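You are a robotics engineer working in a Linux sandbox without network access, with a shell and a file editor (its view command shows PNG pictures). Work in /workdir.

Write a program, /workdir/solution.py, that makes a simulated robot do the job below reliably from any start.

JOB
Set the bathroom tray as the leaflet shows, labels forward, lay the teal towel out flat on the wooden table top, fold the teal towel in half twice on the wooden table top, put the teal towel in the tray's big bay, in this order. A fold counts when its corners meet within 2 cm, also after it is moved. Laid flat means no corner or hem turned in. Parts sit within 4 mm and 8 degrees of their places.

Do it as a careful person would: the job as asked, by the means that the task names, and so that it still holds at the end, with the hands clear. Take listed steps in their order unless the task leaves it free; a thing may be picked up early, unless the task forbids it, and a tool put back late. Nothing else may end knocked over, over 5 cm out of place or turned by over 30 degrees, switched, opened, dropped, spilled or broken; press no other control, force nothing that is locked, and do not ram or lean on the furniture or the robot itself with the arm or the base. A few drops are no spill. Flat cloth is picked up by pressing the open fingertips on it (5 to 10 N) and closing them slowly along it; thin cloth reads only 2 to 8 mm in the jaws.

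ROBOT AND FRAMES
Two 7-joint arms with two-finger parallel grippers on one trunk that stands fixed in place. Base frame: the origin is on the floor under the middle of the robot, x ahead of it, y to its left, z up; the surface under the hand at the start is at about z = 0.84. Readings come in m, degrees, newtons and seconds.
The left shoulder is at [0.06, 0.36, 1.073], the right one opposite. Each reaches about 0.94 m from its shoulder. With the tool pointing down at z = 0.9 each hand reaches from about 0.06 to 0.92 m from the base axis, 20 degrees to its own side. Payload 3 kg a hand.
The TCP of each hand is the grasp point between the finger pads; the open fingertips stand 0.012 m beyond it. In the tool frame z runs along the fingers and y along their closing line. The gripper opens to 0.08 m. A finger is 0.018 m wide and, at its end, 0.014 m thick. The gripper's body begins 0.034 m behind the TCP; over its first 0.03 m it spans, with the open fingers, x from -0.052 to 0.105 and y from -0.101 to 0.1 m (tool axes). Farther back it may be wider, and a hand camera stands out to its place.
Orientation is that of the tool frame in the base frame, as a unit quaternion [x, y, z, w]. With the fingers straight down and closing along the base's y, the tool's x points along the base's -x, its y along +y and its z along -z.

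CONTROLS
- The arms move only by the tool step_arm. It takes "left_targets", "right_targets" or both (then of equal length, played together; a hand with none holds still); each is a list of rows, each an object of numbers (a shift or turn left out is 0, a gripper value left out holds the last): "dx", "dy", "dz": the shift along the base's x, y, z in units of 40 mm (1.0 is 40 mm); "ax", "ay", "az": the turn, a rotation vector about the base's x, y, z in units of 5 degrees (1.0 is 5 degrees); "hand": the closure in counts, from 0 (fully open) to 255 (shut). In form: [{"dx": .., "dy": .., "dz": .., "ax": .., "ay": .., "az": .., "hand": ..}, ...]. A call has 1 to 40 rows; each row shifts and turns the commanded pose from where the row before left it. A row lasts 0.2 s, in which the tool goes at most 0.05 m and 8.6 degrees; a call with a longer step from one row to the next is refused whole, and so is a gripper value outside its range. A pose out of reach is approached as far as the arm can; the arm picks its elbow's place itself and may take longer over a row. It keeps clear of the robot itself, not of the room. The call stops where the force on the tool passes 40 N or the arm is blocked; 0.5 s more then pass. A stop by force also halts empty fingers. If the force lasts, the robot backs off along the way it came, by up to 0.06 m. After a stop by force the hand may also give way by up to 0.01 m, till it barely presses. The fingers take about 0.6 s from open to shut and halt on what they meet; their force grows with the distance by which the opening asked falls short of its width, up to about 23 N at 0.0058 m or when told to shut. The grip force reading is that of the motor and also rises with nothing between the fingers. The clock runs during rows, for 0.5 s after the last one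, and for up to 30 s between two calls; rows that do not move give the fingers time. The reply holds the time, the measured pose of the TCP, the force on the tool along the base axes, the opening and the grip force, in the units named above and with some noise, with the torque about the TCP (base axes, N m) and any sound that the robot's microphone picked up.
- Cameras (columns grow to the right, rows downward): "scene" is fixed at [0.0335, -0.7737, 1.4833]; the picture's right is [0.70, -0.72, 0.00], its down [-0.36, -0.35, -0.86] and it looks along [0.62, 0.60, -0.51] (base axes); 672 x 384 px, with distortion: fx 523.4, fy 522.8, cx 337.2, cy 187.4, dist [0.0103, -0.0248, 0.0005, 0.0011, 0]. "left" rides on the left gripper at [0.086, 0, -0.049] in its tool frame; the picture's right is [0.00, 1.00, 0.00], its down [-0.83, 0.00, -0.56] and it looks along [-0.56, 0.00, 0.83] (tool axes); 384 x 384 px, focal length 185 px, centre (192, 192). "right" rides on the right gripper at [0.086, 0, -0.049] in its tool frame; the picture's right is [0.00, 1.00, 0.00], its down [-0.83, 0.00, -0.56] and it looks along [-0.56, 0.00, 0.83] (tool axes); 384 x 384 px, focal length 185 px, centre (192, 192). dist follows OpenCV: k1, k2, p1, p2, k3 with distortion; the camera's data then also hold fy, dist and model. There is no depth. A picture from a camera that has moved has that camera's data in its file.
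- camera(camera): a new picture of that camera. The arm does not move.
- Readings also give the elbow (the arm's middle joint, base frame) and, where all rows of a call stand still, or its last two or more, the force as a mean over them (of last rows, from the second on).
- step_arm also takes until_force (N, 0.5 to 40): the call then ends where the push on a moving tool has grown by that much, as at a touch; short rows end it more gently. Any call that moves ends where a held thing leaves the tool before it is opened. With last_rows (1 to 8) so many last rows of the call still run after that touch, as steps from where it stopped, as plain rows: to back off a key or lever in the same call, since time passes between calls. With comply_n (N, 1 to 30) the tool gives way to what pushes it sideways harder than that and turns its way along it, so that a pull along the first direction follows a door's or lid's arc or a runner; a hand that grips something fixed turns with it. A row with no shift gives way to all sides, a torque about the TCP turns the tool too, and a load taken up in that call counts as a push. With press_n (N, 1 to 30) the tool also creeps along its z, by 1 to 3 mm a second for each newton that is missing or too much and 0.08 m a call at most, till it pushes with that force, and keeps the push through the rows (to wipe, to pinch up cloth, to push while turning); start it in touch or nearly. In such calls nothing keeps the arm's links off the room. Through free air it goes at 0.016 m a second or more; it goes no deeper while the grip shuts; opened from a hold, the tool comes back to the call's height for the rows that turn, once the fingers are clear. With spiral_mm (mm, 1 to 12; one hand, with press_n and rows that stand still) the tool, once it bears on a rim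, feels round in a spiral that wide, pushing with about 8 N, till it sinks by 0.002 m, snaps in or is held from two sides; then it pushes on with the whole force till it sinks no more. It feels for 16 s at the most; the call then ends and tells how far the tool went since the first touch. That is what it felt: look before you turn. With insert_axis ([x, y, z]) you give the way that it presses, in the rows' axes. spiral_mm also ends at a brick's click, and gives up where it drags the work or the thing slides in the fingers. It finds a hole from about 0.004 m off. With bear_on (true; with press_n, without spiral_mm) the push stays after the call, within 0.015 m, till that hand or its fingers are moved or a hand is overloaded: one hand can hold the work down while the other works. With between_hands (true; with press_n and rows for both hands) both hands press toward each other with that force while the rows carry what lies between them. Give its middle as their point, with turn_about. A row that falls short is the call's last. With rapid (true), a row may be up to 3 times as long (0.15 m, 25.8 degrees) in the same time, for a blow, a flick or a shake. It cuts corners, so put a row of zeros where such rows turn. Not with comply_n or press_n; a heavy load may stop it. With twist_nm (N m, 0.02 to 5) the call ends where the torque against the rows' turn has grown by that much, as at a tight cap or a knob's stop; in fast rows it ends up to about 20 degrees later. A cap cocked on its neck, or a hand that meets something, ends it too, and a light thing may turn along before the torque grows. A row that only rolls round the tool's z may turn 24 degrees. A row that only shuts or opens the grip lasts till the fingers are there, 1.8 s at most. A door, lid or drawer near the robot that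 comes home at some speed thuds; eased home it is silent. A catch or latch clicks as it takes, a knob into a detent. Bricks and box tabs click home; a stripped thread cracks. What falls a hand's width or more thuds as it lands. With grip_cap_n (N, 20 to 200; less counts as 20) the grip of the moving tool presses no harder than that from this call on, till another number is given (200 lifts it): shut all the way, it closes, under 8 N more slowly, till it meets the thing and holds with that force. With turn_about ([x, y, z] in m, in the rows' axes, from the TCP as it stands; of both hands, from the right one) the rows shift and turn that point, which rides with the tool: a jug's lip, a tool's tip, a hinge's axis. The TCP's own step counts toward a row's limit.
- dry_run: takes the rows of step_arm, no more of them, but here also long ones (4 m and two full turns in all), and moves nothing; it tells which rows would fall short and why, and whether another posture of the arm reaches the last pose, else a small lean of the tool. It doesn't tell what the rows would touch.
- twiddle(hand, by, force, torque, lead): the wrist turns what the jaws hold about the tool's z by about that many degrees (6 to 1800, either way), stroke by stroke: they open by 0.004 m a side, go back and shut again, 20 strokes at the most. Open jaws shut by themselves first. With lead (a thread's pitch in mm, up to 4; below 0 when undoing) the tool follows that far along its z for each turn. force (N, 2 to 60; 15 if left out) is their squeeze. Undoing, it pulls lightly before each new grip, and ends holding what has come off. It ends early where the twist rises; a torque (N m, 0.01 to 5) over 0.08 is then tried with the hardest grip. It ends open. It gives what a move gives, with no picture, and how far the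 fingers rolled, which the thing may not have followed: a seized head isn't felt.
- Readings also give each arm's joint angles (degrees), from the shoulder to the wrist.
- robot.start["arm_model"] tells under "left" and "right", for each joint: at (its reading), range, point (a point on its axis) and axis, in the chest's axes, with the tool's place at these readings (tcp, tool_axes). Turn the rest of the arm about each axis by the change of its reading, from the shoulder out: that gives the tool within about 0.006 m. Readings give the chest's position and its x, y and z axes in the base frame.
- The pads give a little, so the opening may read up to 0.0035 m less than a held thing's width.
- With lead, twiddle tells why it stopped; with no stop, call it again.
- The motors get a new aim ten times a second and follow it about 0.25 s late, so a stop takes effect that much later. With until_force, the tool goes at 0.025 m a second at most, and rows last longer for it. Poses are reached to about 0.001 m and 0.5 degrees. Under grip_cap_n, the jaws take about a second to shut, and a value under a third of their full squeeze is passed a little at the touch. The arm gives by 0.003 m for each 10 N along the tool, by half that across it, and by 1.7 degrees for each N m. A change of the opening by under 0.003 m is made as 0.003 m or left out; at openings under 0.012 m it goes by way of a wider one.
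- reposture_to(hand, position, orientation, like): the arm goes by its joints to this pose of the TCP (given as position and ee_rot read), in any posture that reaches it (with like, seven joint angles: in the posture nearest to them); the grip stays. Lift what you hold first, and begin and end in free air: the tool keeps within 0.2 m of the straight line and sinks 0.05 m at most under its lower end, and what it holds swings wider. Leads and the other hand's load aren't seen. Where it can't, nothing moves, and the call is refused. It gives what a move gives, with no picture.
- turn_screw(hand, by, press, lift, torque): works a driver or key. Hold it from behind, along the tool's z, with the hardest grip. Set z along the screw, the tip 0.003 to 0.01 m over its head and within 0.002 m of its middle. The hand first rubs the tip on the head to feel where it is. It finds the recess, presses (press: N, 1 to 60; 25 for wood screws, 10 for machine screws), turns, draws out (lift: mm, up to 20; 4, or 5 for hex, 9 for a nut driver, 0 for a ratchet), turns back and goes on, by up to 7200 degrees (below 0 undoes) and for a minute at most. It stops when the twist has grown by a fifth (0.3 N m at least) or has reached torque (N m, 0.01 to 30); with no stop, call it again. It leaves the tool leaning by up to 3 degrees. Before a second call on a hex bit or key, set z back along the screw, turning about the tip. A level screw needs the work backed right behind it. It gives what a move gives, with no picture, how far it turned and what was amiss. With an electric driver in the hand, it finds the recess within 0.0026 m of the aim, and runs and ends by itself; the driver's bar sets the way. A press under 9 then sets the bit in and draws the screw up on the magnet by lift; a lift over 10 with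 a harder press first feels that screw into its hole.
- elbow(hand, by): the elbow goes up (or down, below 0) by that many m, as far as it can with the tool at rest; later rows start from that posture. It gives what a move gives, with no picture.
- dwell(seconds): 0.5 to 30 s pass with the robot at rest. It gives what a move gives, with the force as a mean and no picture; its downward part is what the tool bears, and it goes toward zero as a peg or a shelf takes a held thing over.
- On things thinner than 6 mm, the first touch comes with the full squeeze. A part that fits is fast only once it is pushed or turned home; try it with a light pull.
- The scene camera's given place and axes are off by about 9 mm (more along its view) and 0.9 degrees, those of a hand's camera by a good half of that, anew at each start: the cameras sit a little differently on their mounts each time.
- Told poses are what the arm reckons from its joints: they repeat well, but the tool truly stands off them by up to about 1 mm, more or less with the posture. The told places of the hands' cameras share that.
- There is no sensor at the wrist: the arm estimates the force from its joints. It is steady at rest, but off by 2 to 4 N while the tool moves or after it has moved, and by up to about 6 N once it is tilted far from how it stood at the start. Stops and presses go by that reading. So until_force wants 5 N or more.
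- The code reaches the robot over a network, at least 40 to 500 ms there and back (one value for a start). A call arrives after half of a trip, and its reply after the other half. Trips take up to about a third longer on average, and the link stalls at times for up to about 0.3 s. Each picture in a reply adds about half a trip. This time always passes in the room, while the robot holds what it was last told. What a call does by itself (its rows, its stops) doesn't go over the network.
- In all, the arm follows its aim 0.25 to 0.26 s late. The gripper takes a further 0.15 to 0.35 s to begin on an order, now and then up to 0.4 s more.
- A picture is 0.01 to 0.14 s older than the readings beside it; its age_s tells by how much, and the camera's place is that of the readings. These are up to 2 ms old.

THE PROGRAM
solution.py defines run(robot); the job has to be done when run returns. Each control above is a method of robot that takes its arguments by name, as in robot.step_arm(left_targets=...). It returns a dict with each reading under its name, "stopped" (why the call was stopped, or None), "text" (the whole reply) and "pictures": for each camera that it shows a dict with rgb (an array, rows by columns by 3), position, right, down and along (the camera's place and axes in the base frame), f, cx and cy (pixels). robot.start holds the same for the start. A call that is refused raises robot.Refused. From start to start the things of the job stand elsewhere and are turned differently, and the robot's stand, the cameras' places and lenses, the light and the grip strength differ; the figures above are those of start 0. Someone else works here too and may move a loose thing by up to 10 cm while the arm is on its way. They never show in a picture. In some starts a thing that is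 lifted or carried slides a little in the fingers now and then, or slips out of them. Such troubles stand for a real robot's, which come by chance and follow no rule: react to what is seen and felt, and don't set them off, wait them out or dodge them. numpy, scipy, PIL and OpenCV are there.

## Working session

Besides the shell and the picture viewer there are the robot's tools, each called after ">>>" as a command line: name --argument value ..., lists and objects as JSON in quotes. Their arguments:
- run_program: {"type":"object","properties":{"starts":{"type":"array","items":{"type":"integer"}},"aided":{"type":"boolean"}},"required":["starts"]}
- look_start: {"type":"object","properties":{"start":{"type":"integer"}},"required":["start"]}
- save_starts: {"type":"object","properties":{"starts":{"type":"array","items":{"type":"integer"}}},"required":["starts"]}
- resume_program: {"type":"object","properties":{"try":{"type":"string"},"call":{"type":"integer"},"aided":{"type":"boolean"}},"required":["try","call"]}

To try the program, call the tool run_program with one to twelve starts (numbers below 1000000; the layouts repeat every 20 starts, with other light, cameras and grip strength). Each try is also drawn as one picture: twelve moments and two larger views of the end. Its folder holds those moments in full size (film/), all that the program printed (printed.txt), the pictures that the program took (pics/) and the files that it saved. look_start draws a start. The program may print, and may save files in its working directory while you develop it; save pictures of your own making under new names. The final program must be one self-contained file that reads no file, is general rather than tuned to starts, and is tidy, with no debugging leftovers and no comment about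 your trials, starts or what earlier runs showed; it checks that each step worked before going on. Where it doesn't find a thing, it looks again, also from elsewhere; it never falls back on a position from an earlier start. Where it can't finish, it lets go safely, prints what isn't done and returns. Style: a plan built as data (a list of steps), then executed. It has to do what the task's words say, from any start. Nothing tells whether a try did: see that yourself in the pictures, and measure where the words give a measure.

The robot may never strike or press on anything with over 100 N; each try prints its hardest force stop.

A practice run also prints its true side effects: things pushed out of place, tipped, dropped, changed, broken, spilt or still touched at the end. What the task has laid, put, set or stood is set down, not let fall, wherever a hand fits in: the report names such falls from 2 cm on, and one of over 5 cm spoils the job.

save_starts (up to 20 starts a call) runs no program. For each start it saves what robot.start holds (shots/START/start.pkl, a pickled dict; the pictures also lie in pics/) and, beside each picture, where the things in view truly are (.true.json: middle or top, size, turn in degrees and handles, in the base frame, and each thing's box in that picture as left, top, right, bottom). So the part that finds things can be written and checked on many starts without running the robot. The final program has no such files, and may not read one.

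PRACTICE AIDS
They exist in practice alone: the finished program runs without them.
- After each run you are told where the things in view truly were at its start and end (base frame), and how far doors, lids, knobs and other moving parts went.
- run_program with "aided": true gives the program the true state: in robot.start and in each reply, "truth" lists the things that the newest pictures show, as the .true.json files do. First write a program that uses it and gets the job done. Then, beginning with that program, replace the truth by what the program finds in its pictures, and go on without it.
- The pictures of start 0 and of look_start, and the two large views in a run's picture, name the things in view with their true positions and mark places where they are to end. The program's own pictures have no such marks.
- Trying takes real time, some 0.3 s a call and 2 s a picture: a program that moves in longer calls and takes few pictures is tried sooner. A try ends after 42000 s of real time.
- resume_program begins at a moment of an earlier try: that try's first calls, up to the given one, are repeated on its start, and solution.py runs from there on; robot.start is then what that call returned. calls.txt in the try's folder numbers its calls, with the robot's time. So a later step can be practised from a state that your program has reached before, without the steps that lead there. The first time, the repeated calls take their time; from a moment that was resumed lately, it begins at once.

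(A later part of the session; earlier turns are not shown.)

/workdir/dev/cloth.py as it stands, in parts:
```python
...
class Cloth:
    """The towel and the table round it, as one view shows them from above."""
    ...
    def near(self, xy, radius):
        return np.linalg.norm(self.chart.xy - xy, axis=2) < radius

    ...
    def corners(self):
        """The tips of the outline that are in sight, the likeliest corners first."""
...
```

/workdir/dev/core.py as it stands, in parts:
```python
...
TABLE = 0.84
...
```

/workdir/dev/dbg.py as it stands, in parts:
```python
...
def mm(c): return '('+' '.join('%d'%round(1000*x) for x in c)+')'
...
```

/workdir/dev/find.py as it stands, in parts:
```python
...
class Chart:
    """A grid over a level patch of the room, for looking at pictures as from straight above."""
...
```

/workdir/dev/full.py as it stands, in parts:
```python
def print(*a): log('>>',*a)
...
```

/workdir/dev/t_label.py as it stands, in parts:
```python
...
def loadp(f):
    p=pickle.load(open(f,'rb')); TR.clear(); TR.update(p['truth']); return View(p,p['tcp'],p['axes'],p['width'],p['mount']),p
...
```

```bash
cd /workdir; cat dev/main.py; cat dev/mk.sh; cat dev/dbgw.py; cat dev/full.py; cat dev/dbg.py
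```

```text
LEAFLET_ORDER = (ORANGE, GREEN, PINK, DISH, SOAP, MUG, COVER)


@dataclass
class Step:
    """A step of the job: how it is done, whether its result holds, and how the hands come free after a setback."""
    name: str
    do: Callable
    holds: Callable
    recover: Callable
    tries: int


def make_plan(setter, folder):
    return [
        Step("find the tray and its parts", setter.survey, setter.knows_all, setter.let_go, 4),
        *(Step(f"set the {part.name}", partial(setter.set, part), partial(setter.is_seated, part), setter.recover, 5) for part in LEAFLET_ORDER),
        Step("check the tray", partial(setter.check, LEAFLET_ORDER), lambda: setter.checked, setter.recover, 4),
        Step("lay the towel flat", folder.lay_flat, folder.lies_flat, folder.let_go, 8),
        Step("fold the towel once", folder.fold_once, folder.lies_folded_once, folder.let_go, 5),
        Step("fold the towel again", folder.fold_twice, folder.lies_folded_twice, folder.let_go, 5),
        Step("put the towel in the bay", folder.stow, folder.lies_stowed, folder.let_go, 5),
    ]


def execute(plan):
    """Does the steps in order and returns those that are left undone.

    After a setback it goes on from the last step whose result still holds."""
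    index, shaken = 0, False
    while index < len(plan):
        try:
            if shaken:
                plan[index].recover()
                index, shaken = next((k + 1 for k in range(index, -1, -1) if plan[k].holds()), 0), False
                continue
            plan[index].do()
            if not plan[index].holds():
                raise Setback("it did not come out right")
            print(f"done: {plan[index].name}")
            index += 1
        except Setback as setback:
            print(f"setback: {plan[index].name}: {setback}")
            plan[index].tries -= 1
            shaken = True
            if plan[index].tries <= 0:
                break
    return plan[index:]


def run(robot):
    arms = Arms(robot)
    eyes = Eyes(arms)
    setter = TraySetter(arms, eyes)
    undone = execute(make_plan(setter, TowelFolder(arms, eyes, setter)))
    for finish in (*(step.recover for step in undone[:1]), setter.park):
        try:
            finish()
        except Setback as setback:
            print(f"setback while clearing the hands: {setback}")
    print("not done: " + ", ".join(step.name for step in undone) if undone else "the job is done")
#!/bin/bash
cd /workdir; cat dev/core.py dev/see.py dev/find.py dev/room.py dev/tray.py ${X:-} dev/dbg.py dev/dbgt.py "$@" > solution.py; python3 -m py_compile solution.py && wc -l solution.py
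def tw(s,tag):
    t=TR.get('teal towel'); a=s.arms
    log(' p%d'%NP[0],tag,'t%.0f'%a.now['time'],*([' '.join(mm(c) for c in t['own_corners']),t['lies_open']] if t else []))
def _after_look(s,r,*a,**k):
    c=s.cloth; Q=np.array([q.xy for q in c.quad()]); tw(s,'look')
    log('    quad',' '.join(mm(q) for q in Q),'sides',mm(np.linalg.norm(Q-np.roll(Q,-1,0),axis=1)),'bow %.0f area %.0f'%(1e3*max(abs(depth_inside(Q,xy)) for xy in c.outline),1e4*c.area),c.is_whole,'front %.3f side %.3f'%(s.front,s.side))
wrapm(TowelFolder,'look',_after_look)
def _cn(s,c,h,xy,r):
    t=TR.get('teal towel'); e=''
    if t: C=np.array(t['own_corners'])[:,:2]; e='true'+mm(min(c.xy-C,key=np.linalg.norm))
    log('  p%d corner'%NP[0],h,mm(c.xy-xy),'flaw %.1f'%c.flaw,e)
wrapm(TowelFolder,'corner_near',_cn)
wrapm(TowelFolder,'check_held',None,lambda s,hs,*a: log('  held',*[s.arms.width(h) for h in hs],traceback.extract_stack()[-3].name,'t%.0f'%s.arms.now['time']))
for _n in ('drag_open','hang_and_lay','tow','trail','fold_once','fold_twice','stow','let_go'): wrapm(TowelFolder,_n,None,lambda s,*a,_n=_n: log(_n.upper()))
wrapm(Arms,'touch',lambda s,r,p,f,**k: f==7 and log('  stretch',r,np.linalg.norm(s.pose('left')[:2]-s.pose('right')[:2])))
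MOCK='m_start' in os.getcwd()
if MOCK:
    def _poly(kind,least=0.0045):
        def f(s,*a):
            r=s.arms.robot; r.front=x=s.setter.tray[0]-.185; y=s.side-.036; r.least=least
            R=lambda x0,x1,y0,y1:[(x0,y0),(x0,y1),(x1,y1),(x1,y0)]; b=s.setter.tray[:2]+(0,-.046)
            r.poly={'heap':[(x+.02,y-.18),(x+.2,y-.375),(x+.3,y-.28),(x+.27,y-.16),(x+.12,y-.09)],'drag':R(x-.07,min(x+.34,.62 if x<.3 else .7),y-.01,y-.3),'flat':R(x+.03,x+.32,y,y-.412),'strip':R(x+.175,x+.32,y,y-.412),'packet':R(x+.175,x+.32,y-.202,y-.412),'bay':R(b[0]-.105,b[0]+.105,b[1]+.072,b[1]-.072)}[kind]
        return f
    wrapm(TowelFolder,'lay_flat',None,_poly('heap')); wrapm(TowelFolder,'drag_open',None,_poly('drag')); wrapm(TowelFolder,'hang_and_lay',None,_poly('flat'))
    wrapm(TowelFolder,'pinch',None,lambda s,*a: (k:={'fold_once':('strip',.005),'fold_twice':('packet',.009),'stow':('bay',.014)}.get(traceback.extract_stack()[-4].name)) and _poly(*k)(s))
wrapm(TowelFolder,'pinch',None,lambda s,P,*a: log('  pinch',*[np.round(p.pose*[1e3,1e3,1e3,1,1,1]).astype(int) for p in P.values()]))
def print(*a): log('>>',*a)
_si=Setback.__init__
def _sinit(s,*a):
    _si(s,*a); log('   RAISE',[f.name+':%d'%f.lineno for f in traceback.extract_stack()[-6:-1] if f.name!='g'])
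Setback.__init__=_sinit
wrapm(TraySetter,'check',lambda s,r,p: log('CHECK t%.0f/%.0f'%(s.arms.now['time'],time.time()-_t0),*[terr(p,s.seat(p)) for p in PARTS]))
for _c in (TraySetter,TowelFolder): wrapm(_c,'let_go',None,lambda s: (log('   at',*[np.round(s.arms.pose(h)*[1e3,1e3,1e3,1,1,1]).astype(int) for h in HANDS],*[s.arms.width(h) for h in HANDS]),snap(s.arms,'fail')))
_run=run
def run(robot):
    for t in robot.start.get('truth') or []: TR[t['name']]=t
    try: _run(robot)
    except Exception:
        log(traceback.format_exc())
        if MOCK: raise
    log('END real %.0f'%(time.time()-_t0))

# ---- debugging only
import time, os, pickle, traceback
_log=open('log.txt','a'); _t0=time.time(); START=int(os.getcwd().split('start')[-1].split('_')[0])
def log(*a):
    _log.write(' '.join(str(np.round(x,4).tolist()) if isinstance(x,np.ndarray) else ('%.4g'%x if isinstance(x,float) else str(x)) for x in a)+'\n'); _log.flush()
STD=('position','ee_rot','ft_force','moment','width','gripper_force','joint angles','elbow','joints allow','chest','time','mean force','stops so far')
_call=Arms.call; TR={}; NP=[0]
def _dcall(s,control,**k):
    r=_call(s,control,**k)
    for t in r.get('truth') or []: TR[t['name']]=t
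    if control!='camera':
        n=[l[:210] for l in r['text'].split('\n') if l and not any(x in l.split(':')[0] for x in STD)]
        n=[l for l in n if 'changed by as much as was asked' not in l]
        if n: log('   NOTE',n,'w',r['left_width'],r['right_width'])
        for h in HANDS:
            q=r[h+'_joint angles']
            if h+'_targets' in k and (q[6]>116 or q[6]<-206): log('   JOINTS',h,q)
    return r
Arms.call=_dcall
def mm(c): return '('+' '.join('%d'%round(1000*x) for x in c)+')'
def towel(a,tag):
    t=TR['teal towel']
    log(tag,'t%.0f/%.0f'%(a.now['time'],time.time()-_t0),'w',a.width('left'),a.width('right'),' '.join(mm(c) for c in t['own_corners']),t['lies_open'],t['top_z'])
    return np.array(t['own_corners'])
def snap(a,tag,cam='scene'):
    p=a.call('camera',camera=cam)['pictures'][cam]; NP[0]+=1
    cv2.imwrite('s%02d_%s.png'%(NP[0],tag),p['rgb'][:,:,::-1]); return p
def guarded(f):
    def run(robot):
        for t in robot.start.get('truth') or []: TR[t['name']]=t
        a=Arms(robot)
        try: f(a)
        except Setback as e: log('SETBACK',e,[f.name+':%d'%f.lineno for f in traceback.extract_tb(e.__traceback__)][2:],a.pose('left'),a.pose('right')); snap(a,'fail')
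        except Exception:
            log(traceback.format_exc())
            if 'm_start' in os.getcwd(): raise
    return run
```

```bash
cd /workdir; cat dev/dbgt.py; echo ------; cat dev/e18.py; echo ------; cat dev/e20.py; echo -----; cat dev/tl.sh dev/lg.sh; cat dev/pv.py; cat dev/vt.py; nproc
```

```text
NM=dict(zip(PARTS,['shampoo refill','shower gel refill','body lotion refill','tooth mug','lemon soap','china soap dish','mug cover']))
_look=Eyes.look
def _dlook(s,hand):
    a=s.arms; p=a.call('camera',camera=hand)['pictures'][hand]; NP[0]+=1
    pickle.dump(dict(p,hand=hand,tcp=np.array(a.now[hand+'_position']),axes=a.axes(hand),width=a.width(hand),truth=dict(TR),mount=s.mounts.get(hand,np.zeros(6)),caller=traceback.extract_stack()[-2].name),open('p%03d.pkl'%NP[0],'wb'))
    return View(p,a.now[hand+'_position'],a.axes(hand),a.width(hand),s.mounts.get(hand,np.zeros(6)))
Eyes.look=_dlook
def tplace(part):
    t=TR.get(NM[part])
    if t is None: return np.full(4,np.nan)
    return np.r_[t['centre'][:2],t['centre'][2]-part.height/2,t['yaw']-90*(part.kind=='bottle')]
def terr(part,p):
    e=p-tplace(part)
    if np.isnan(e[0]): return ''
    return mm(e[:3])+(' %.0f'%wrap(e[3],360 if part.kind=='bottle' else 180) if part.kind in('bottle','bar') else '')+(' TILT%s'%TR[NM[part]]['tilt'] if TR[NM[part]].get('tilt') else '')
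def wrapm(cls,name,after=None,before=None):
    f=getattr(cls,name)
    def g(s,*a,**k):
        if before: before(s,*a,**k)
        r=f(s,*a,**k)
        if after: after(s,r,*a,**k)
        return r
    setattr(cls,name,g)
wrapm(TraySetter,'locate',lambda s,r,views,part,*a: log(' p%d loc'%NP[0],part.name,terr(part,s.places[part])+' q%.2f/%.2f'%max(s.fits)[4:] if r else 'NOT FOUND'))
wrapm(TraySetter,'view_tray',lambda s,r,h: log('tray',h,s.tray,s.eyes.mounts[h]))
wrapm(TraySetter,'approach',lambda s,t,w: log('t%.0f'%s.arms.now['time'],'TRANSFER',t.hand,t.part.name,'cost %.1f'%t.cost,'yaw %.0f->%.0f lean %.0f'%(t.take.pose[3],t.put.pose[3],np.linalg.norm(t.take.pose[4:])),'to',mm(local(t.goal[:3],s.tray)[0])))
wrapm(TraySetter,'take',lambda s,r,t: log('  took w',s.arms.width(t.hand),np.round((s.arms.pose(t.hand)-t.take.pose)*[1e3,1e3,1e3,1,1,1],1)))
0 and wrapm(TraySetter,'follow_tray',lambda s,r,v: log('  follow',np.round((s.tray-s._t)*[1e3,1e3,1e3,1],1)),lambda s,v: setattr(s,'_t',s.tray))
TraySetter.fitted=lambda s,part,place,seen: seen or log('   unseen')
def _inh(s,t,v): log('  p%d inhand'%NP[0],terr(t.part,np.r_[v.tcp-[0,0,t.part.grip],t.goal[3]]),'w',s.arms.width(t.hand))
TraySetter.inhand=_inh
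def _landed(s,put,hand): log('  landed',np.round((put-s._put)[:2]*1e3,1),np.round((s.arms.pose(hand)-put)[2]*1e3,1))
TraySetter.landed=_landed
wrapm(TraySetter,'carry',lambda s,r,t: setattr(s,'_put',r))
wrapm(Arms,'straighten',lambda s,r,h: s._j!=s.now[h+'_joint angles'] and log('  straighten',h,s._j,s.now[h+'_joint angles']),lambda s,h: setattr(s,'_j',s.now[h+'_joint angles']))
------
@guarded
def run(a):
    E=Eyes(a); T=TraySetter(a,E); W=TowelFolder(a,E,T); a.travel(REST); T.busy='right'; W.V2=START>=100
    c=TR['teal towel']['centre']; T.tray=T.first_tray=np.r_[c[0]-.006,c[1]+.397,TABLE,0]
    if not MOCK: T.view_tray('right'); T.view_tray('left'); T.use('right')
    W.lay_flat(); W.fold_once(); W.fold_twice()
    if MOCK: W.stow(); W.tow(); W.let_go()
    log('END')
------
import re,glob
def restore(a,run='023'):
    E=Eyes(a); T=TraySetter(a,E); W=TowelFolder(a,E,T); T.busy='left'
    L=[l for l in open('/workdir/runs/%s_start%d/log.txt'%(run,START)) if l.startswith('tray ')]
    for l in L:
        h=l.split()[1]; t,m=[np.array(eval(x)) for x in re.findall(r'\[[^\]]*\]',l)]; E.mounts[h]=m; T.tray=T.first_tray=t
    T.places={p:T.seat(p) for p in PARTS}
    return E,T,W
@guarded
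def run(a):
    E,T,W=restore(a); W.V2=True; T.use('right'); a.straighten('right')
    W.lay_flat(); W.fold_once(); W.fold_twice(); W.stow()
    log('END')
-----
#!/bin/bash
# tl.sh run start [from] [count]: towel part of a log
sed -n '/^CHECK/,$p' /workdir/runs/0$1_start$2/log.txt | grep -vE "JOINTS|^tray |straighten| loc " | sed -E "s/ 84[23]\)/)/g; s/front .*//; s/; the commanded pose is now the measured one//; s/ \(the readings are from after the stop\)//; s/out of reach, approached as far as the arm can//" | cut -c1-${W:-170} | tail -n +${3:-1} | head -${4:-50}
#!/bin/bash
# lg.sh run [width] : logs without tray lines
for d in /workdir/runs/0$1_*; do echo "== ${d##*/}"; grep -vE "JOINTS|^tray |straighten" $d/log.txt | sed -E "s/ 84[23]\)/)/g; s/front .*//; s/; the commanded pose is now the measured one//" | cut -c1-${2:-230}; done
"""pv.py scale cols run:start:n ... -> v/a.png"""
import sys,pickle,cv2,numpy as np
ims=[]
for a in sys.argv[3:]:
    r,s,ns=a.split(':')
    for n in ns.split(','):
        im=pickle.load(open('/workdir/runs/0%s_start%s/p%03d.pkl'%(r,s,int(n)),'rb'))['rgb'][:,:,::-1].copy(); im=cv2.resize(im,None,fx=float(sys.argv[1]),fy=float(sys.argv[1])); cv2.putText(im,'%s p%s'%(s,n),(3,12),0,.45,(0,0,255),1); ims.append(im)
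c=int(sys.argv[2]); ims+=[0*ims[0]]*(-len(ims)%c); cv2.imwrite('/workdir/v/a.png',np.vstack([np.hstack(ims[i:i+c]) for i in range(0,len(ims),c)]))
import sys,pickle,glob
exec(open('/workdir/dev/core.py').read()); exec(open('/workdir/dev/see.py').read()); exec(open('/workdir/dev/find.py').read())
STARTS=(101,123,166,187,209,230,251,273)
def load(s,tag,mount=np.zeros(6),run='017'):
    p=pickle.load(open(f'/workdir/runs/{run}_start{s}/{tag}.pkl','rb')); v=View(p,p['tcp'],p['axes'],p['width'],mount); v.truth=p['truth']; return v
def grid(ims,cols,out='/workdir/v/a.png'):
    H=max(i.shape[0] for i in ims); W=max(i.shape[1] for i in ims)
    ims=[np.pad(i,((0,H-i.shape[0]),(0,W-i.shape[1]),(0,0))) for i in ims]
    while len(ims)%cols: ims.append(0*ims[0])
    cv2.imwrite(out,np.vstack([np.hstack(ims[i:i+cols]) for i in range(0,len(ims),cols)]))
def draw(v,sc,*sets,crop=None):
    im=cv2.resize(np.clip(v.rgb[:,:,::-1],0,255).astype(np.uint8),None,fx=sc,fy=sc,interpolation=cv2.INTER_CUBIC)
    for px,col in sets:
        for q in px:
            if np.all(np.abs(q)<2000): cv2.circle(im,tuple(np.round(((q+.5)*sc-.5)*16).astype(int)),12,col,-1,cv2.LINE_AA,4)
    if crop is not None:
        c,r=crop; im=cv2.getRectSubPix(im,(int(2*r*sc),)*2,tuple(map(float,(np.array(c)+.5)*sc)))
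    return im
def rectify(v,o,u,w,nu,nw,res,img=None):
    U,W=np.meshgrid(np.arange(nu)*res,np.arange(nw)*res)
    X=np.array(o)+U[...,None]*np.array(u)+W[...,None]*np.array(w); q=v.pixels(X).astype(np.float32)
    return cv2.remap(np.clip(v.rgb[:,:,::-1],0,255).astype(np.uint8) if img is None else img,q[...,0],q[...,1],cv2.INTER_CUBIC)
2
```

```bash
cd /workdir; cat dev/t_loc.py; cat dev/mock.py; cat dev/mocktray.py; ls runs | tail -20; ls runs/030_start514 | head -20
```

```text
exec(open('/workdir/dev/t_label.py').read().split("if __name__")[0])
log=lambda *a:0
def one(d):
    L=[l for l in open(d+'/log.txt')]; E={}; out=[]
    rng=np.random.default_rng(1)
    for l in L:
        m=re.match(r' p(\d+) loc (.*?) (\(|NOT)',l)
        if not m: continue
        n=int(m[1]); part=[q for q in PARTS if q.name==m[2]][0]
        v,p=loadp(d+'/p%03d.pkl'%n)
        if p['caller']!='confirm': continue
        T=TraySetter(None,None); T.tray=T.first_tray=np.r_[TR['wooden bathroom tray']['centre'][:2],TABLE,TR['wooden bathroom tray']['yaw']+90]
        T.places={q:tplace(q) for q in PARTS if np.isfinite(tplace(q)[0])}
        if part not in T.places: continue
        t=T.places[part].copy(); T.fitted=lambda *a:0
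        lean=math.degrees(math.acos(min(1,-v.tool[2,2])))
        ok=T.locate([v],part,t+[*rng.normal(0,.001,2),0,0],0.13*(lean<15))
        e=T.places[part]-t
        if not ok or np.linalg.norm(e[:2])>0.0022: out.append('%s p%d %s %s %s'%(d[-3:],n,part.name,mm(e[:3]) if ok else 'NO','strip' if T.is_on_strip(t) else ''))
        if ok and not(part.kind=='bottle' and T.is_on_strip(t)): E.setdefault(part.name,[]).append(np.linalg.norm(e[:2]))
    return E,out
import multiprocessing as mp
A={}
for E,out in mp.Pool(2).map(one,sorted(glob.glob('/workdir/runs/0%s_*'%sys.argv[1]))):
    for k in E: A.setdefault(k,[]).extend(E[k])
    for o in out: print(o)
for k,e in A.items(): e=np.array(e)*1e3; print(k,len(e),'median %.1f max %.1f'%(np.median(e),e.max()))
"""smoke test: python3 dev/mock.py START  (kinematics only, start pictures and truth)"""
import sys,os,pickle,json,runpy,numpy as np
from scipy.spatial.transform import Rotation as Rot
S=int(sys.argv[1]); L=S%20
class Mock:
    class Refused(Exception): pass
    def __init__(s):
        s.start=pickle.load(open(f'/workdir/shots/{L}/start.pkl','rb')); T={}
        for c in ['scene','right','left']:
            for t in json.load(open(f'/workdir/shots/{L}/pics/000_{c}.true.json'))['things']: T[t['name']]=t
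        s.start['truth']=list(T.values()); s.d={k:v for k,v in s.start.items() if k!='pictures'}; s.d['text']=''
    def step_arm(s,**k):
        n=[len(k[h+'_targets']) for h in ('left','right') if h+'_targets' in k]; assert len(set(n))==1 and 1<=n[0]<=40
        for h in ('left','right'):
            for r in k.get(h+'_targets',[]):
                d=np.array([r.get(a,0) for a in ('dx','dy','dz')])*0.04; a=np.array([r.get(a,0) for a in ('ax','ay','az')])*5; m=3 if k.get('rapid') else 1
                assert np.linalg.norm(d)<=0.05*m+1e-9 and np.linalg.norm(a)<=8.6*m,(d,a); assert 0<=r.get('hand',0)<=255
                s.d[h+'_position']=list(np.array(s.d[h+'_position'])+d); s.d[h+'_ee_rot']=list((Rot.from_rotvec(np.radians(a))*Rot.from_quat(s.d[h+'_ee_rot'])).as_quat())
                p=s.d[h+'_position']; sg=1 if h=='left' else -1; q=list(s.d[h+'_joint angles']); q[6]+=sg*a[2]-sg*np.degrees(np.arctan2(p[1]-sg*.36,p[0]-.06)-np.arctan2(p[1]-d[1]-sg*.36,p[0]-d[0]-.06)); s.d[h+'_joint angles']=q
                if not -209<q[6]<119: print('JOINT7',h,round(q[6]),np.round(p,2))
                if 'hand' in r: s.d[h+'_width']=max(s.least,0.08*(1-r['hand']/255))
        s.d['time']+=0.2*n[0]+0.5; return dict(s.d,pictures={})
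    poly=None; least=0.0045
    def synth(s,h):
        import cv2
        R=Rot.from_quat(s.d[h+'_ee_rot']).as_matrix(); o=np.array(s.d[h+'_position'])+R@[.086,0,-.049]; A=[R@v for v in ([0,1,0],[-.829,0,-.559],[-.559,0,.829])]
        u,v=np.meshgrid((np.arange(384)-191.5)/185,(np.arange(384)-191.5)/185); r=u[...,None]*A[0]+v[...,None]*A[1]+A[2]; P=o+r*((0.844-o[2])/np.minimum(r[...,2:],-1e-3))
        im=np.zeros((384,384,3),np.uint8)+np.uint8([190,168,128]); im[P[...,0]<s.front]=(60,30,20); q=np.array(s.poly); ins=np.ones((384,384),bool)
        for a,b in zip(q,np.roll(q,-1,0)): ins&=(b[0]-a[0])*(P[...,1]-a[1])-(b[1]-a[1])*(P[...,0]-a[0])>0
        im[ins]=(40,130,115); return dict(pictures={h:dict(rgb=im,position=o,right=A[0],down=A[1],along=A[2],f=185,cx=192,cy=192)},truth=s.d['truth'],stopped=None,text='')
    def camera(s,camera): return s.synth(camera) if s.poly is not None and camera!='scene' else dict(pictures={camera:s.start['pictures'][camera]},truth=s.d['truth'],stopped=None,text='')
    def __getattr__(s,n): return lambda **k: dict(s.d,pictures={})
os.makedirs(f'/tmp/m_start{S}',exist_ok=True); os.chdir(f'/tmp/m_start{S}'); open('log.txt','w')
m=Mock(); runpy.run_path('/workdir/solution.py')['run'](m); print('mock ok, sim time %.0f'%m.d['time'])
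if MOCK:
    def _sv(s):
        s.tray=s.first_tray=np.r_[TR['teal towel']['centre'][0]-.006,TR['teal towel']['centre'][1]+.397,TABLE,0]; s.places={p:s.seat(p) for p in PARTS}; s.eyes.mounts['right']=np.zeros(6); s.use('left')
    TraySetter.survey=_sv
024_start68
024_start8
025_start20
025_start35
025_start416
025_start48
026_start15
026_start16
026_start7
026_start8
027_start100
027_start107
027_start116
027_start22
028_start300
029_start401
030_start507
030_start510
030_start514
030_start516
calls.txt
film
film.png
log.txt
p001.pkl
p002.pkl
p003.pkl
p004.pkl
p005.pkl
p006.pkl
p007.pkl
p008.pkl
p009.pkl
p010.pkl
p011.pkl
p012.pkl
p013.pkl
p014.pkl
p015.pkl
p016.pkl
```

```bash
cd /workdir; for s in 510 514 516; do echo == $s; W=150 dev/tl.sh 30 $s 1 22; done; python3 dev/pv.py 1.3 3 30:514:62,63 30:510:62; cat dev/t_label.py | head -20
```

```text
== 510
CHECK t501/2017 (0 0 0) 0 (0 0 0) 0 (0 1 0) -1 (0 0 0) (-1 1 0) -1 (-1 -1 0) 0 (0 0 1)
>> done: check the tray
 p66 look t504 (591 -148) (517 -222) (339 -202) (519 -399) 0.35
    quad (340 -200) (455 -369) (621 -244) (603 -128) sides (205 207 118 273) bow 58 area 409 True 
  p67 corner left (-1 0) flaw 2.0 true(-1 2)
  p68 corner right (2 -3) flaw 0.5 true(2 -2)
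  pinch [369, -216, 855, -5, 0, 0] [509, -377, 857, 147, -15, 10]
  held 0.0074 0.007 pinch t518
DRAG_OPEN
  held 0.0063 0.0043 carry t522
  held 0.0063 0.0043 carry t524
  held 0.0061 0.0043 carry t529
  p69 corner right (-50 29) flaw 1.3 true(1 49)
   RAISE ['drag_open:1596', 'aim:1512', 'corner_near:1473']
>> setback: lay the towel flat: the towel's corner is not where it should be
   at [299, -62, 865, 2, 0, -15] [585, -24, 915, 26, 0, 0] 0.0061 0.047
LET_GO
TRAIL
 p72 look t560 (605 -280) (586 -185 846) (361 -98 852) (614 -167 872) 0.37
    quad (342 -87) (342 -102) (636 -337) (674 -147) sides (15 377 193 337) bow 36 area 433 True 
TOW
  pinch [633, -302, 855, 73, 0, 0]
== 514
CHECK t349/1329 (-1 0 0) 0 (-1 0 0) 0 (0 0 0) 0 (-2 -1 0) (0 -2 0) 0 (1 0 0) 0 (-2 -1 1)
>> done: check the tray
 p60 look t351 (541 -198) (467 -272) (289 -252) (469 -449) 0.35
    quad (288 -249) (403 -417) (570 -294) (552 -174) sides (204 208 121 275) bow 60 area 404 True 
  p61 corner left (1 -1) flaw 2.0 true(0 3)
  p62 corner right (2 -3) flaw 0.5 true(1 0)
  pinch [321, -265, 856, -5, -2, 0] [458, -426, 857, 147, -15, 10]
  held 0.0066 0.0061 pinch t365
DRAG_OPEN
  held 0.0061 0.0058 carry t370
  held 0.0061 0.0058 carry t371
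  held 0.0061 0.0058 carry t375
   RAISE ['lay_flat:1649', 'drag_open:1594', 'corner_near:1473']
>> setback: lay the towel flat: the towel's corner is not where it should be
   at [247, -113, 865, 2, 0, -15] [592, -322, 1050, 45, 0, 0] 0.0061 0.0801
LET_GO
TRAIL
 p65 look t398 (552 -330) (493 -208) (318 -141) (532 -177 872) 0.32
    quad (314 -144) (312 -146) (552 -375) (596 -224) sides (3 332 158 293) bow 74 area 361 True 
TOW
  pinch [337, -169, 855, 113, 0, 0]
  held 0.0066 pinch t409
== 516
CHECK t356/1402 (-1 1 0) -1 (-1 1 0) -1 (-1 1 0) 1 (1 1 0) (0 0 0) 0 (0 0 0) 0 (1 0 1)
>> done: check the tray
 p56 look t358 (541 -348) (467 -422) (289 -402) (469 -599) 0.35
    quad (289 -399) (407 -570) (571 -444) (554 -326) sides (208 206 120 275) bow 57 area 408 True 
  p57 corner left (-2 0) flaw 2.1 true(-1 4)
  p58 corner right (2 -3) flaw 0.6 true(2 -1)
  pinch [320, -413, 862, -8, -6, -10] [459, -577, 857, 148, -15, 10]
  held 0 0.0062 pinch t373
   RAISE ['take_hem:1563', 'pinch:1525', 'check_held:1530']
>> setback: lay the towel flat: the left hand does not hold all that it should of the towel
   at [319, -415, 857, -7, -6, -10] [459, -576, 858, 147, -15, 10] 0 0.0062
LET_GO
 p60 look t382 (541 -348) (467 -422) (296 -382) (467 -612) 0.38
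    quad (296 -380) (414 -575) (523 -533) (554 -325) sides (228 117 210 264) bow 49 area 447 True 
  p61 corner left (-1 0) flaw 1.2 true(-1 2)
  p62 corner right (-2 -2) flaw 0.4 true(-1 1)
  pinch [325, -393, 858, -1, -5, -4] [455, -588, 857, 147, -15, 10]
  held 0.0026 0.0044 pinch t392
DRAG_OPEN
  held 0.0024 0.0042 carry t396
  held 0.0024 0.0042 carry t397
  held 0.0024 0.0042 carry t401
import os,sys,glob; os.makedirs('/tmp/m_start0',exist_ok=True); os.chdir('/tmp/m_start0')
exec(open('/workdir/solution.py').read())
def loadp(f):
    p=pickle.load(open(f,'rb')); TR.clear(); TR.update(p['truth']); return View(p,p['tcp'],p['axes'],p['width'],p['mount']),p
import re
def cases():
    for d in sorted(glob.glob('/workdir/runs/0%s_*'%sys.argv[1])):
        for l in open(d+'/log.txt'):
            m=re.match(r' p(\d+) loc (\w+) bottle \(',l)
            if m:
                f=d+'/p%03d.pkl'%int(m[1]); v,p=loadp(f)
                if p['caller']=='confirm': yield f,v,{'orange':ORANGE,'green':GREEN,'pink':PINK}[m[2]]
if __name__=='__main__':
  rows={ORANGE:[],GREEN:[],PINK:[]}
  for f,v,part in cases():
    t=tplace(part); hid=[v.mask(*(c for o in PARTS if o is not part and np.isfinite(tplace(o)[0]) and np.linalg.norm(tplace(o)[:2]-v.origin[:2])<np.linalg.norm(t[:2]-v.origin[:2]) for c in o.solids(tplace(o))))]
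    pl,_=fit_part([v],part,t,hid,0.004); a,seen=label_heading([v],part,pl,hid)
    ang=t[3]+np.arange(-120,120.); out=np.array([towards(x) for x in ang])
    wall=np.array([np.c_[pl[:2]+0.016*out,np.full(len(ang),pl[2]+z)] for z in np.arange(0.075,0.022,-0.0008)])
    im=np.nan_to_num(v.sample(v.rgb,v.pixels(wall))); s=v.origin-wall[30]; im[:,np.sum(s[:,:2]*out,1)<0]=0
```

View /workdir/v/a.png

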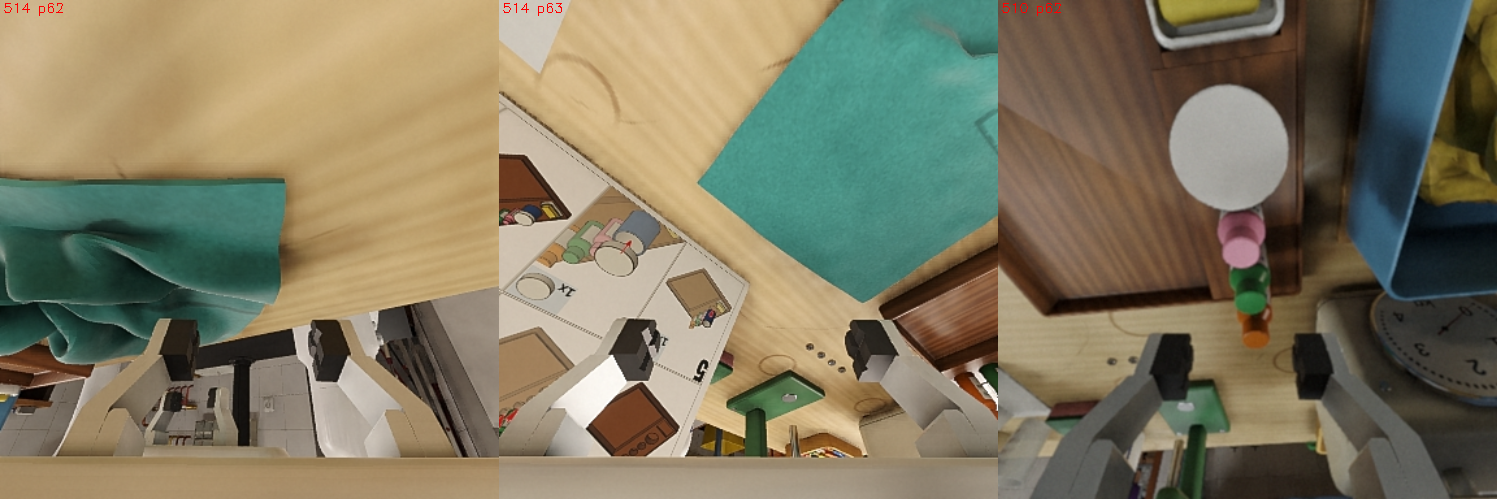

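```bash
cd /workdir; cat > /tmp/t1.py <<'E'
exec(open('/workdir/dev/t_label.py').read().split("if __name__")[0])
v,p=loadp('/workdir/runs/030_start514/p063.pkl')
C=np.array(TR['teal towel']['own_corners']); print(C, v.tcp)
far=v.tcp[0]+.04; y=v.tcp[1]+.19; xy=np.array([far-.03,y+.03+.022]); print(xy)
for r in (.07,.1):
    c=Cloth(v,Chart(xy-r-.06,xy+r+.06,.001),TABLE+.004)
    print([(mm(k.xy),round(k.flaw,1)) for k in c.corners()])
    print(c.seen[c.near(C[1,:2],.008)].mean())
E
python3 /tmp/t1.py
```

```text
(no output)
```

```bash
cd /workdir; sed -i 's/^exec(open(.\/workdir\/dev\/t_label.py.).read().split("if __name__")\[0\])/&\nimport builtins; print=builtins.print/' /tmp/t1.py; python3 /tmp/t1.py
```

```text
[[ 0.637 -0.361  0.843]
 [ 0.604 -0.067  0.843]
 [ 0.219 -0.107  0.854]
 [ 0.246 -0.302  0.816]] [ 0.5925 -0.322   1.0495]
[ 0.6025 -0.08  ]
[('(473 -210)', np.float64(0.2)), ('(473 -82)', np.float64(0.5)), ('(625 -210)', np.float64(0.6))]
0.6683673469387755
[('(442 -240)', np.float64(0.3)), ('(442 -85)', np.float64(0.5)), ('(629 -240)', np.float64(0.6))]
0.6683673469387755
```

```bash
cd /workdir; for d in runs/02[1-4]_* runs/030_*; do n=$(grep -cE "left the tool|thud" $d/log.txt); s=$(grep -E "inhand" $d/log.txt | grep -cE "TILT|-?[0-9]+ -?[0-9]+ ([4-9]|[1-9][0-9])\)"); echo -n "${d##*/}:$n/$s/$(grep -c inhand $d/log.txt) "; done; echo; for d in $(grep -lE "left the tool" runs/02[1-4]_*/log.txt runs/030_*/log.txt); do echo == $d; grep -E -m1 -B4 -A12 "left the tool" $d | grep -vE "^tray |JOINTS" | cut -c1-170; done
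```

```text
021_start300:0/1/1 021_start303:2/1/3 021_start307:0/2/8 021_start313:0/2/5 022_start300:0/0/0 023_start300:0/3/10 023_start313:0/3/10 023_start401:0/5/10 023_start406:0/6/10 023_start408:0/4/10 023_start414:2/7/10 023_start416:0/12/20 023_start418:1/5/11 024_start28:0/0/1 024_start48:0/1/3 024_start68:0/1/1 024_start8:0/0/2 030_start507:0/2/2 030_start510:2/4/12 030_start514:2/4/11 030_start516:0/5/12 
== runs/021_start303/log.txt
 p24 loc soap dish (3 2 0) -0 q0.87/1.58
 p24 loc mug cover (3 1 0) q0.89/1.69
t119 TRANSFER left orange bottle cost 3.6 yaw 28->30 lean 50 to (110 98 6)
  took w 0.0216 [-0.0, -0.1, -0.4, -0.0, 0.2, 0.0]
   NOTE ['stopped in row 3 (left hand): the held thing left the tool; the commanded pose is now the measured one']
SETBACK stopped in row 3 (left hand): the held thing left the tool; the commanded pose is now the measured one ['set:1116', 'carry:1064', 'move:149', 'play:167'] [0.6139,
== runs/023_start414/log.txt
  took w 0.0211 [0.2, 0.0, 0.3, 0.4, 0.1, 0.4]
   NOTE ['stopped in row 4 (right hand): the held thing left the tool; the commanded pose is now the measured one'] w 0.0799 0
SETBACK stopped in row 4 (right hand): the held thing left the tool; the commanded pose is now the measured one ['set:1154', 'carry:1087', 'move:160', 'play:178'] [0.5238
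   truth ('green ', '(482 208 846)', 0)
 p29 loc orange bottle (-1 2 0) 4 q0.68/0.92
 p29 loc green bottle (-2 2 0) 6 q0.84/1.18
 p29 loc pink bottle (-1 1 0) 0 q0.91/1.11
 p29 loc mug (-1 2 0) q0.76/1.07
 p29 loc soap (-1 1 0) 1 q0.88/1.45
 p29 loc soap dish (-1 1 0) 1 q0.87/1.53
== runs/023_start418/log.txt
  landed [0.0, 0.0] [0.2, 0.0, 4.3, -0.0, 0.2, 0.2] [-0.1, -0.4, 1.4] True
  landed [-0.0, 1.4] [0.0, 1.1, 4.1, -0.2, 0.1, 0.1] [1.0, -0.5, 0.7] True
  landed [0.0, -1.4] [0.2, -1.1, 4.2, -0.2, 0.0, 0.2] [-0.4, -0.4, 2.3] True
  landed [-1.4, -0.0] [-1.4, 0.3, 4.1, 0.1, -0.2, -0.0] [1.3, -0.3, 1.2] True
   NOTE ['stopped in row 1 (right hand): the held thing left the tool; the commanded pose is now the measured one'] w 0.08 0.003
  landed [1.4, 0.0] [-0.4, 0.1, 9.4, 0.1, 0.3, -0.2] [0.2, -1.5, 0.1] True
  landed [-0.0, 3.0] [-0.5, 2.2, 7.8, -0.0, -0.2, 0.1] [-0.3, -1.5, 0.7] True
  landed [0.0, -3.0] [-0.2, -1.4, 7.9, -0.0, 0.2, -0.2] [-0.8, -0.3, 0.7] True
  landed [-3.0, -0.0] [-1.2, -0.2, 7.8, 0.1, -0.0, 0.2] [3.0, 2.7, 0.6] True
  landed [3.0, 0.0] [0.1, 0.0, 7.8, 0.1, -0.3, -0.0] [-2.6, 0.5, 1.6] True
SETBACK the soap dish does not go into its place ['set:1154', 'set_down:1112'] [0.4009, 0.2587, 0.8923, 90.3242, -0.3242, -0.0009]
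   truth ('soap d', '(422 260 862)', 0)
 p42 loc orange bottle NOT FOUND
 p42 loc orange bottle (1 1 0) 1 q0.59/1.06
 p42 loc green bottle NOT FOUND
 p42 loc green bottle (1 0 0) 3 q0.82/1.11
== runs/030_start510/log.txt
   unseen
 p28 loc pink bottle (-1 2 0) 0 q0.90/1.40
t187 TRANSFER left pink bottle cost 0.7 yaw 10->15 lean 0 to (26 99 6)
  took w 0.0212 [-0.0, -0.4, 0.0, -0.0, 0.2, 0.5]
   NOTE ['stopped in row 4 (left hand): the held thing left the tool; the commanded pose is now the measured one'] w 0 0.0799
   RAISE ['set:1259', 'carry:1178', 'move:167', 'play:184']
>> setback: set the pink bottle: stopped in row 4 (left hand): the held thing left the tool; the commanded pose is now the measured one
   at [532, 259, 973, 15, 0, 0] [339, -500, 1180, 10, 0, 0] 0 0.0799
 p33 loc orange bottle (0 0 0) 3 q0.69/0.93
 p33 loc green bottle (0 0 0) 6 q0.81/0.96
 p33 loc pink bottle (1 1 0) 1 q0.89/1.34
 p33 loc mug (1 0 0) q0.91/1.17
 p33 loc soap (2 -1 0) 0 q0.77/0.99
 p33 loc soap dish (1 0 0) 0 q0.91/1.61
 p33 loc mug cover (1 -1 0) q0.94/1.80
 p34 loc mug (0 0 0) q0.89/1.15
== runs/030_start514/log.txt
>> done: set the soap
 p44 loc mug (0 -1 0) q0.91/1.48
t262 TRANSFER right mug cost 0.2 yaw 90->135 lean 0 to (-28 98 6)
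  took w 0.0525 [-0.1, 0.4, 0.3, -0.4, 0.1, -0.2]
   NOTE ['stopped in row 5 (right hand): the held thing left the tool; the commanded pose is now the measured one'] w 0.0801 0
   RAISE ['set:1259', 'carry:1178', 'move:167', 'play:184']
>> setback: set the mug: stopped in row 5 (right hand): the held thing left the tool; the commanded pose is now the measured one
   at [339, 500, 1181, -10, 0, 0] [513, 72, 956, 106, 0, 0] 0.0801 0
  straighten right [-139.3, 68.0, 140.6, 139.3, -36.9, 100.3, 5.7] [-26.0, -45.3, -0.2, 142.8, -0.2, 82.5, -36.1]
 p49 loc orange bottle (-1 0 0) 1 q0.58/1.01
 p49 loc green bottle (-1 0 0) 2 q0.79/1.17
 p49 loc pink bottle (0 0 0) -1 q0.88/1.64
 p49 loc mug (1 -1 0) q0.85/1.43
 p49 loc soap (2 0 0) 0 q0.86/1.38
 p49 loc mug cover (0 1 0) q0.83/1.70
 p50 loc mug (0 0 0) q0.81/1.51
```

```bash
cd /workdir; grep -E -A40 "left the tool" runs/023_start414/log.txt | grep -vE "^tray |JOINTS|landed" | tail -n +11 | cut -c1-150 | head -24; echo; tail -4 runs/023_start414/log.txt | cut -c1-200; echo; grep -vE "^tray |JOINTS|landed" runs/021_start303/log.txt | tail -3 | cut -c1-200; for s in 510 514; do grep -E "TRANSFER|left the tool; the commanded pose is now the measured one'|inhand" runs/030_start$s/log.txt | sed -E 's/cost [0-9.]+ //; s/; the comm.*//; s/ w 0.*//' | tr '\n' '|' | cut -c1-1500; echo; done
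```

```text
 p30 loc green bottle (-2 2 0) 1 q0.86/1.29
   unseen
 p31 loc green bottle (-2 2 0) 1 q0.80/1.22
t148 TRANSFER left green bottle cost 2.5 yaw 23->15 lean 25 to (68 99 6)
  took w 0.0211 [0.3, 0.1, 0.6, 0.1, 0.2, 0.3]
  p32 inhand (-1 0 0) 1 TILT1 w 0.0211
 p34 loc green bottle (-2 2 0) 0 q0.85/1.03
   unseen
 p35 loc pink bottle (-1 0 0) 0 q0.90/1.08
t169 TRANSFER left pink bottle cost 0.5 yaw -14->-15 lean 0 to (26 98 6)
  took w 0.0211 [1.1, -0.3, 0.2, -0.1, -0.3, -0.2]
  p36 inhand (0 -1 0) 0 TILT1 w 0.0211
 p38 loc pink bottle (-2 1 0) 1 q0.89/1.17
 p39 loc mug (-2 0 0) q0.89/1.17
t195 TRANSFER left mug cost 0.0 yaw -75->-75 lean 0 to (90 -18 6)

   JOINTS right [-60.0, -61.9, 107.8, 101.4, 64.3, 68.9, -61.6]
  landed [3.0, -0.0] [3.3, -0.1, 4.7, 0.0, 0.0, 0.3] [0.7, -0.2, -2.5] True
SETBACK the soap dish does not go into its place ['set:1154', 'set_down:1112'] [0.3541, 0.2126, 0.8891, 89.5138, 0.0014, 0.3242]
   truth ('soap d', '(353 215 868)', 1)

  took w 0.0216 [-0.0, -0.1, -0.4, -0.0, 0.2, 0.0]
   NOTE ['stopped in row 3 (left hand): the held thing left the tool; the commanded pose is now the measured one']
SETBACK stopped in row 3 (left hand): the held thing left the tool; the commanded pose is now the measured one ['set:1116', 'carry:1064', 'move:149', 'play:167'] [0.6139, 0.1064, 0.9676, 29.9443, 43.4
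t20 TRANSFER left orange bottle yaw -170->45 lean 0 to (26 98 6)|  p6 inhand (-1 -1 5) 1|t62 TRANSFER right orange bottle yaw 0->0 lean 50 to (110 98 6)|  p13 inhand (-5 0 1) 0|t94 TRANSFER left green bottle yaw 52->-15 lean 0 to (26 99 6)|  p17 inhand (-1 -1 0) -10 TILT1|t126 TRANSFER right green bottle yaw 25->15 lean 25 to (68 98 6)|  p21 inhand (-1 -1 -1) 0|t156 TRANSFER left pink bottle yaw -118->30 lean 0 to (26 99 6)|  p25 inhand (1 1 -1) 5 TILT1|t187 TRANSFER left pink bottle yaw 10->15 lean 0 to (26 99 6)|   NOTE ['stopped in row 4 (left hand): the held thing left the tool|t216 TRANSFER left mug yaw -75->-75 lean 0 to (90 10 6)|  p35 inhand (0 -1 0)|t240 TRANSFER right soap dish yaw -10->90 lean 0 to (-104 98 22)|  p38 inhand (0 -1 0) 0|t345 TRANSFER right soap dish yaw -10->90 lean 0 to (-104 98 22)|  p45 inhand (0 -1 0) 0|t369 TRANSFER right soap yaw 25->90 lean 0 to (-104 98 33)|  p48 inhand (0 2 -2) 0|t392 TRANSFER right mug yaw 90->135 lean 0 to (-28 98 6)|  p51 inhand (0 0 0)|t415 TRANSFER right mug cover yaw 90->90 lean 0 to (-60 -100 6)|t429 TRANSFER right mug cover yaw 90->135 lean 0 to (-28 98 76)|  p56 inhand (1 0 0)|t476 TRANSFER left pink bottle yaw 8->15 lean 0 to (26 99 6)|  p63 inhand (1 -1 0) -1 TILT1|

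t17 TRANSFER left orange bottle yaw -133->-15 lean 0 to (26 98 6)|  p6 inhand (-1 0 0) 3 TILT1|t42 TRANSFER left pink bottle yaw -24->-45 lean 0 to (90 -100 6)|  p10 inhand (1 -1 0) 1 TILT1|t68 TRANSFER right orange bottle yaw 103->105 lean 45 to (110 98 6)|  p16 inhand (0 -2 0) 0|t99 TRANSFER left green bottle yaw 38->60 lean 0 to (26 98 6)|  p20 inhand (1 1 0) -1|t125 TRANSFER right green bottle yaw 21->15 lean 25 to (68 98 6)|  p24 inhand (1 0 1) -1|t149 TRANSFER left pink bottle yaw 29->30 lean 0 to (26 98 6)|  p28 inhand (1 0 0) 1|t170 TRANSFER left mug yaw -75->-75 lean 0 to (90 -18 6)|  p32 inhand (0 0 1)|t190 TRANSFER right soap dish yaw -10->90 lean 0 to (-104 98 22)|  p35 inhand (0 -2 0) 0 TILT1|t244 TRANSFER right soap yaw -16->90 lean 0 to (-104 98 33)|  p42 inhand (0 -2 -1) 0 TILT1|t262 TRANSFER right mug yaw 90->135 lean 0 to (-28 98 6)|   NOTE ['stopped in row 5 (right hand): the held thing left the tool|t296 TRANSFER right mug yaw 45->45 lean 0 to (-28 98 6)|  p51 inhand (0 0 -1)|t314 TRANSFER right mug cover yaw 75->45 lean 0 to (-28 98 76)|  p54 inhand (0 -1 0)|
```

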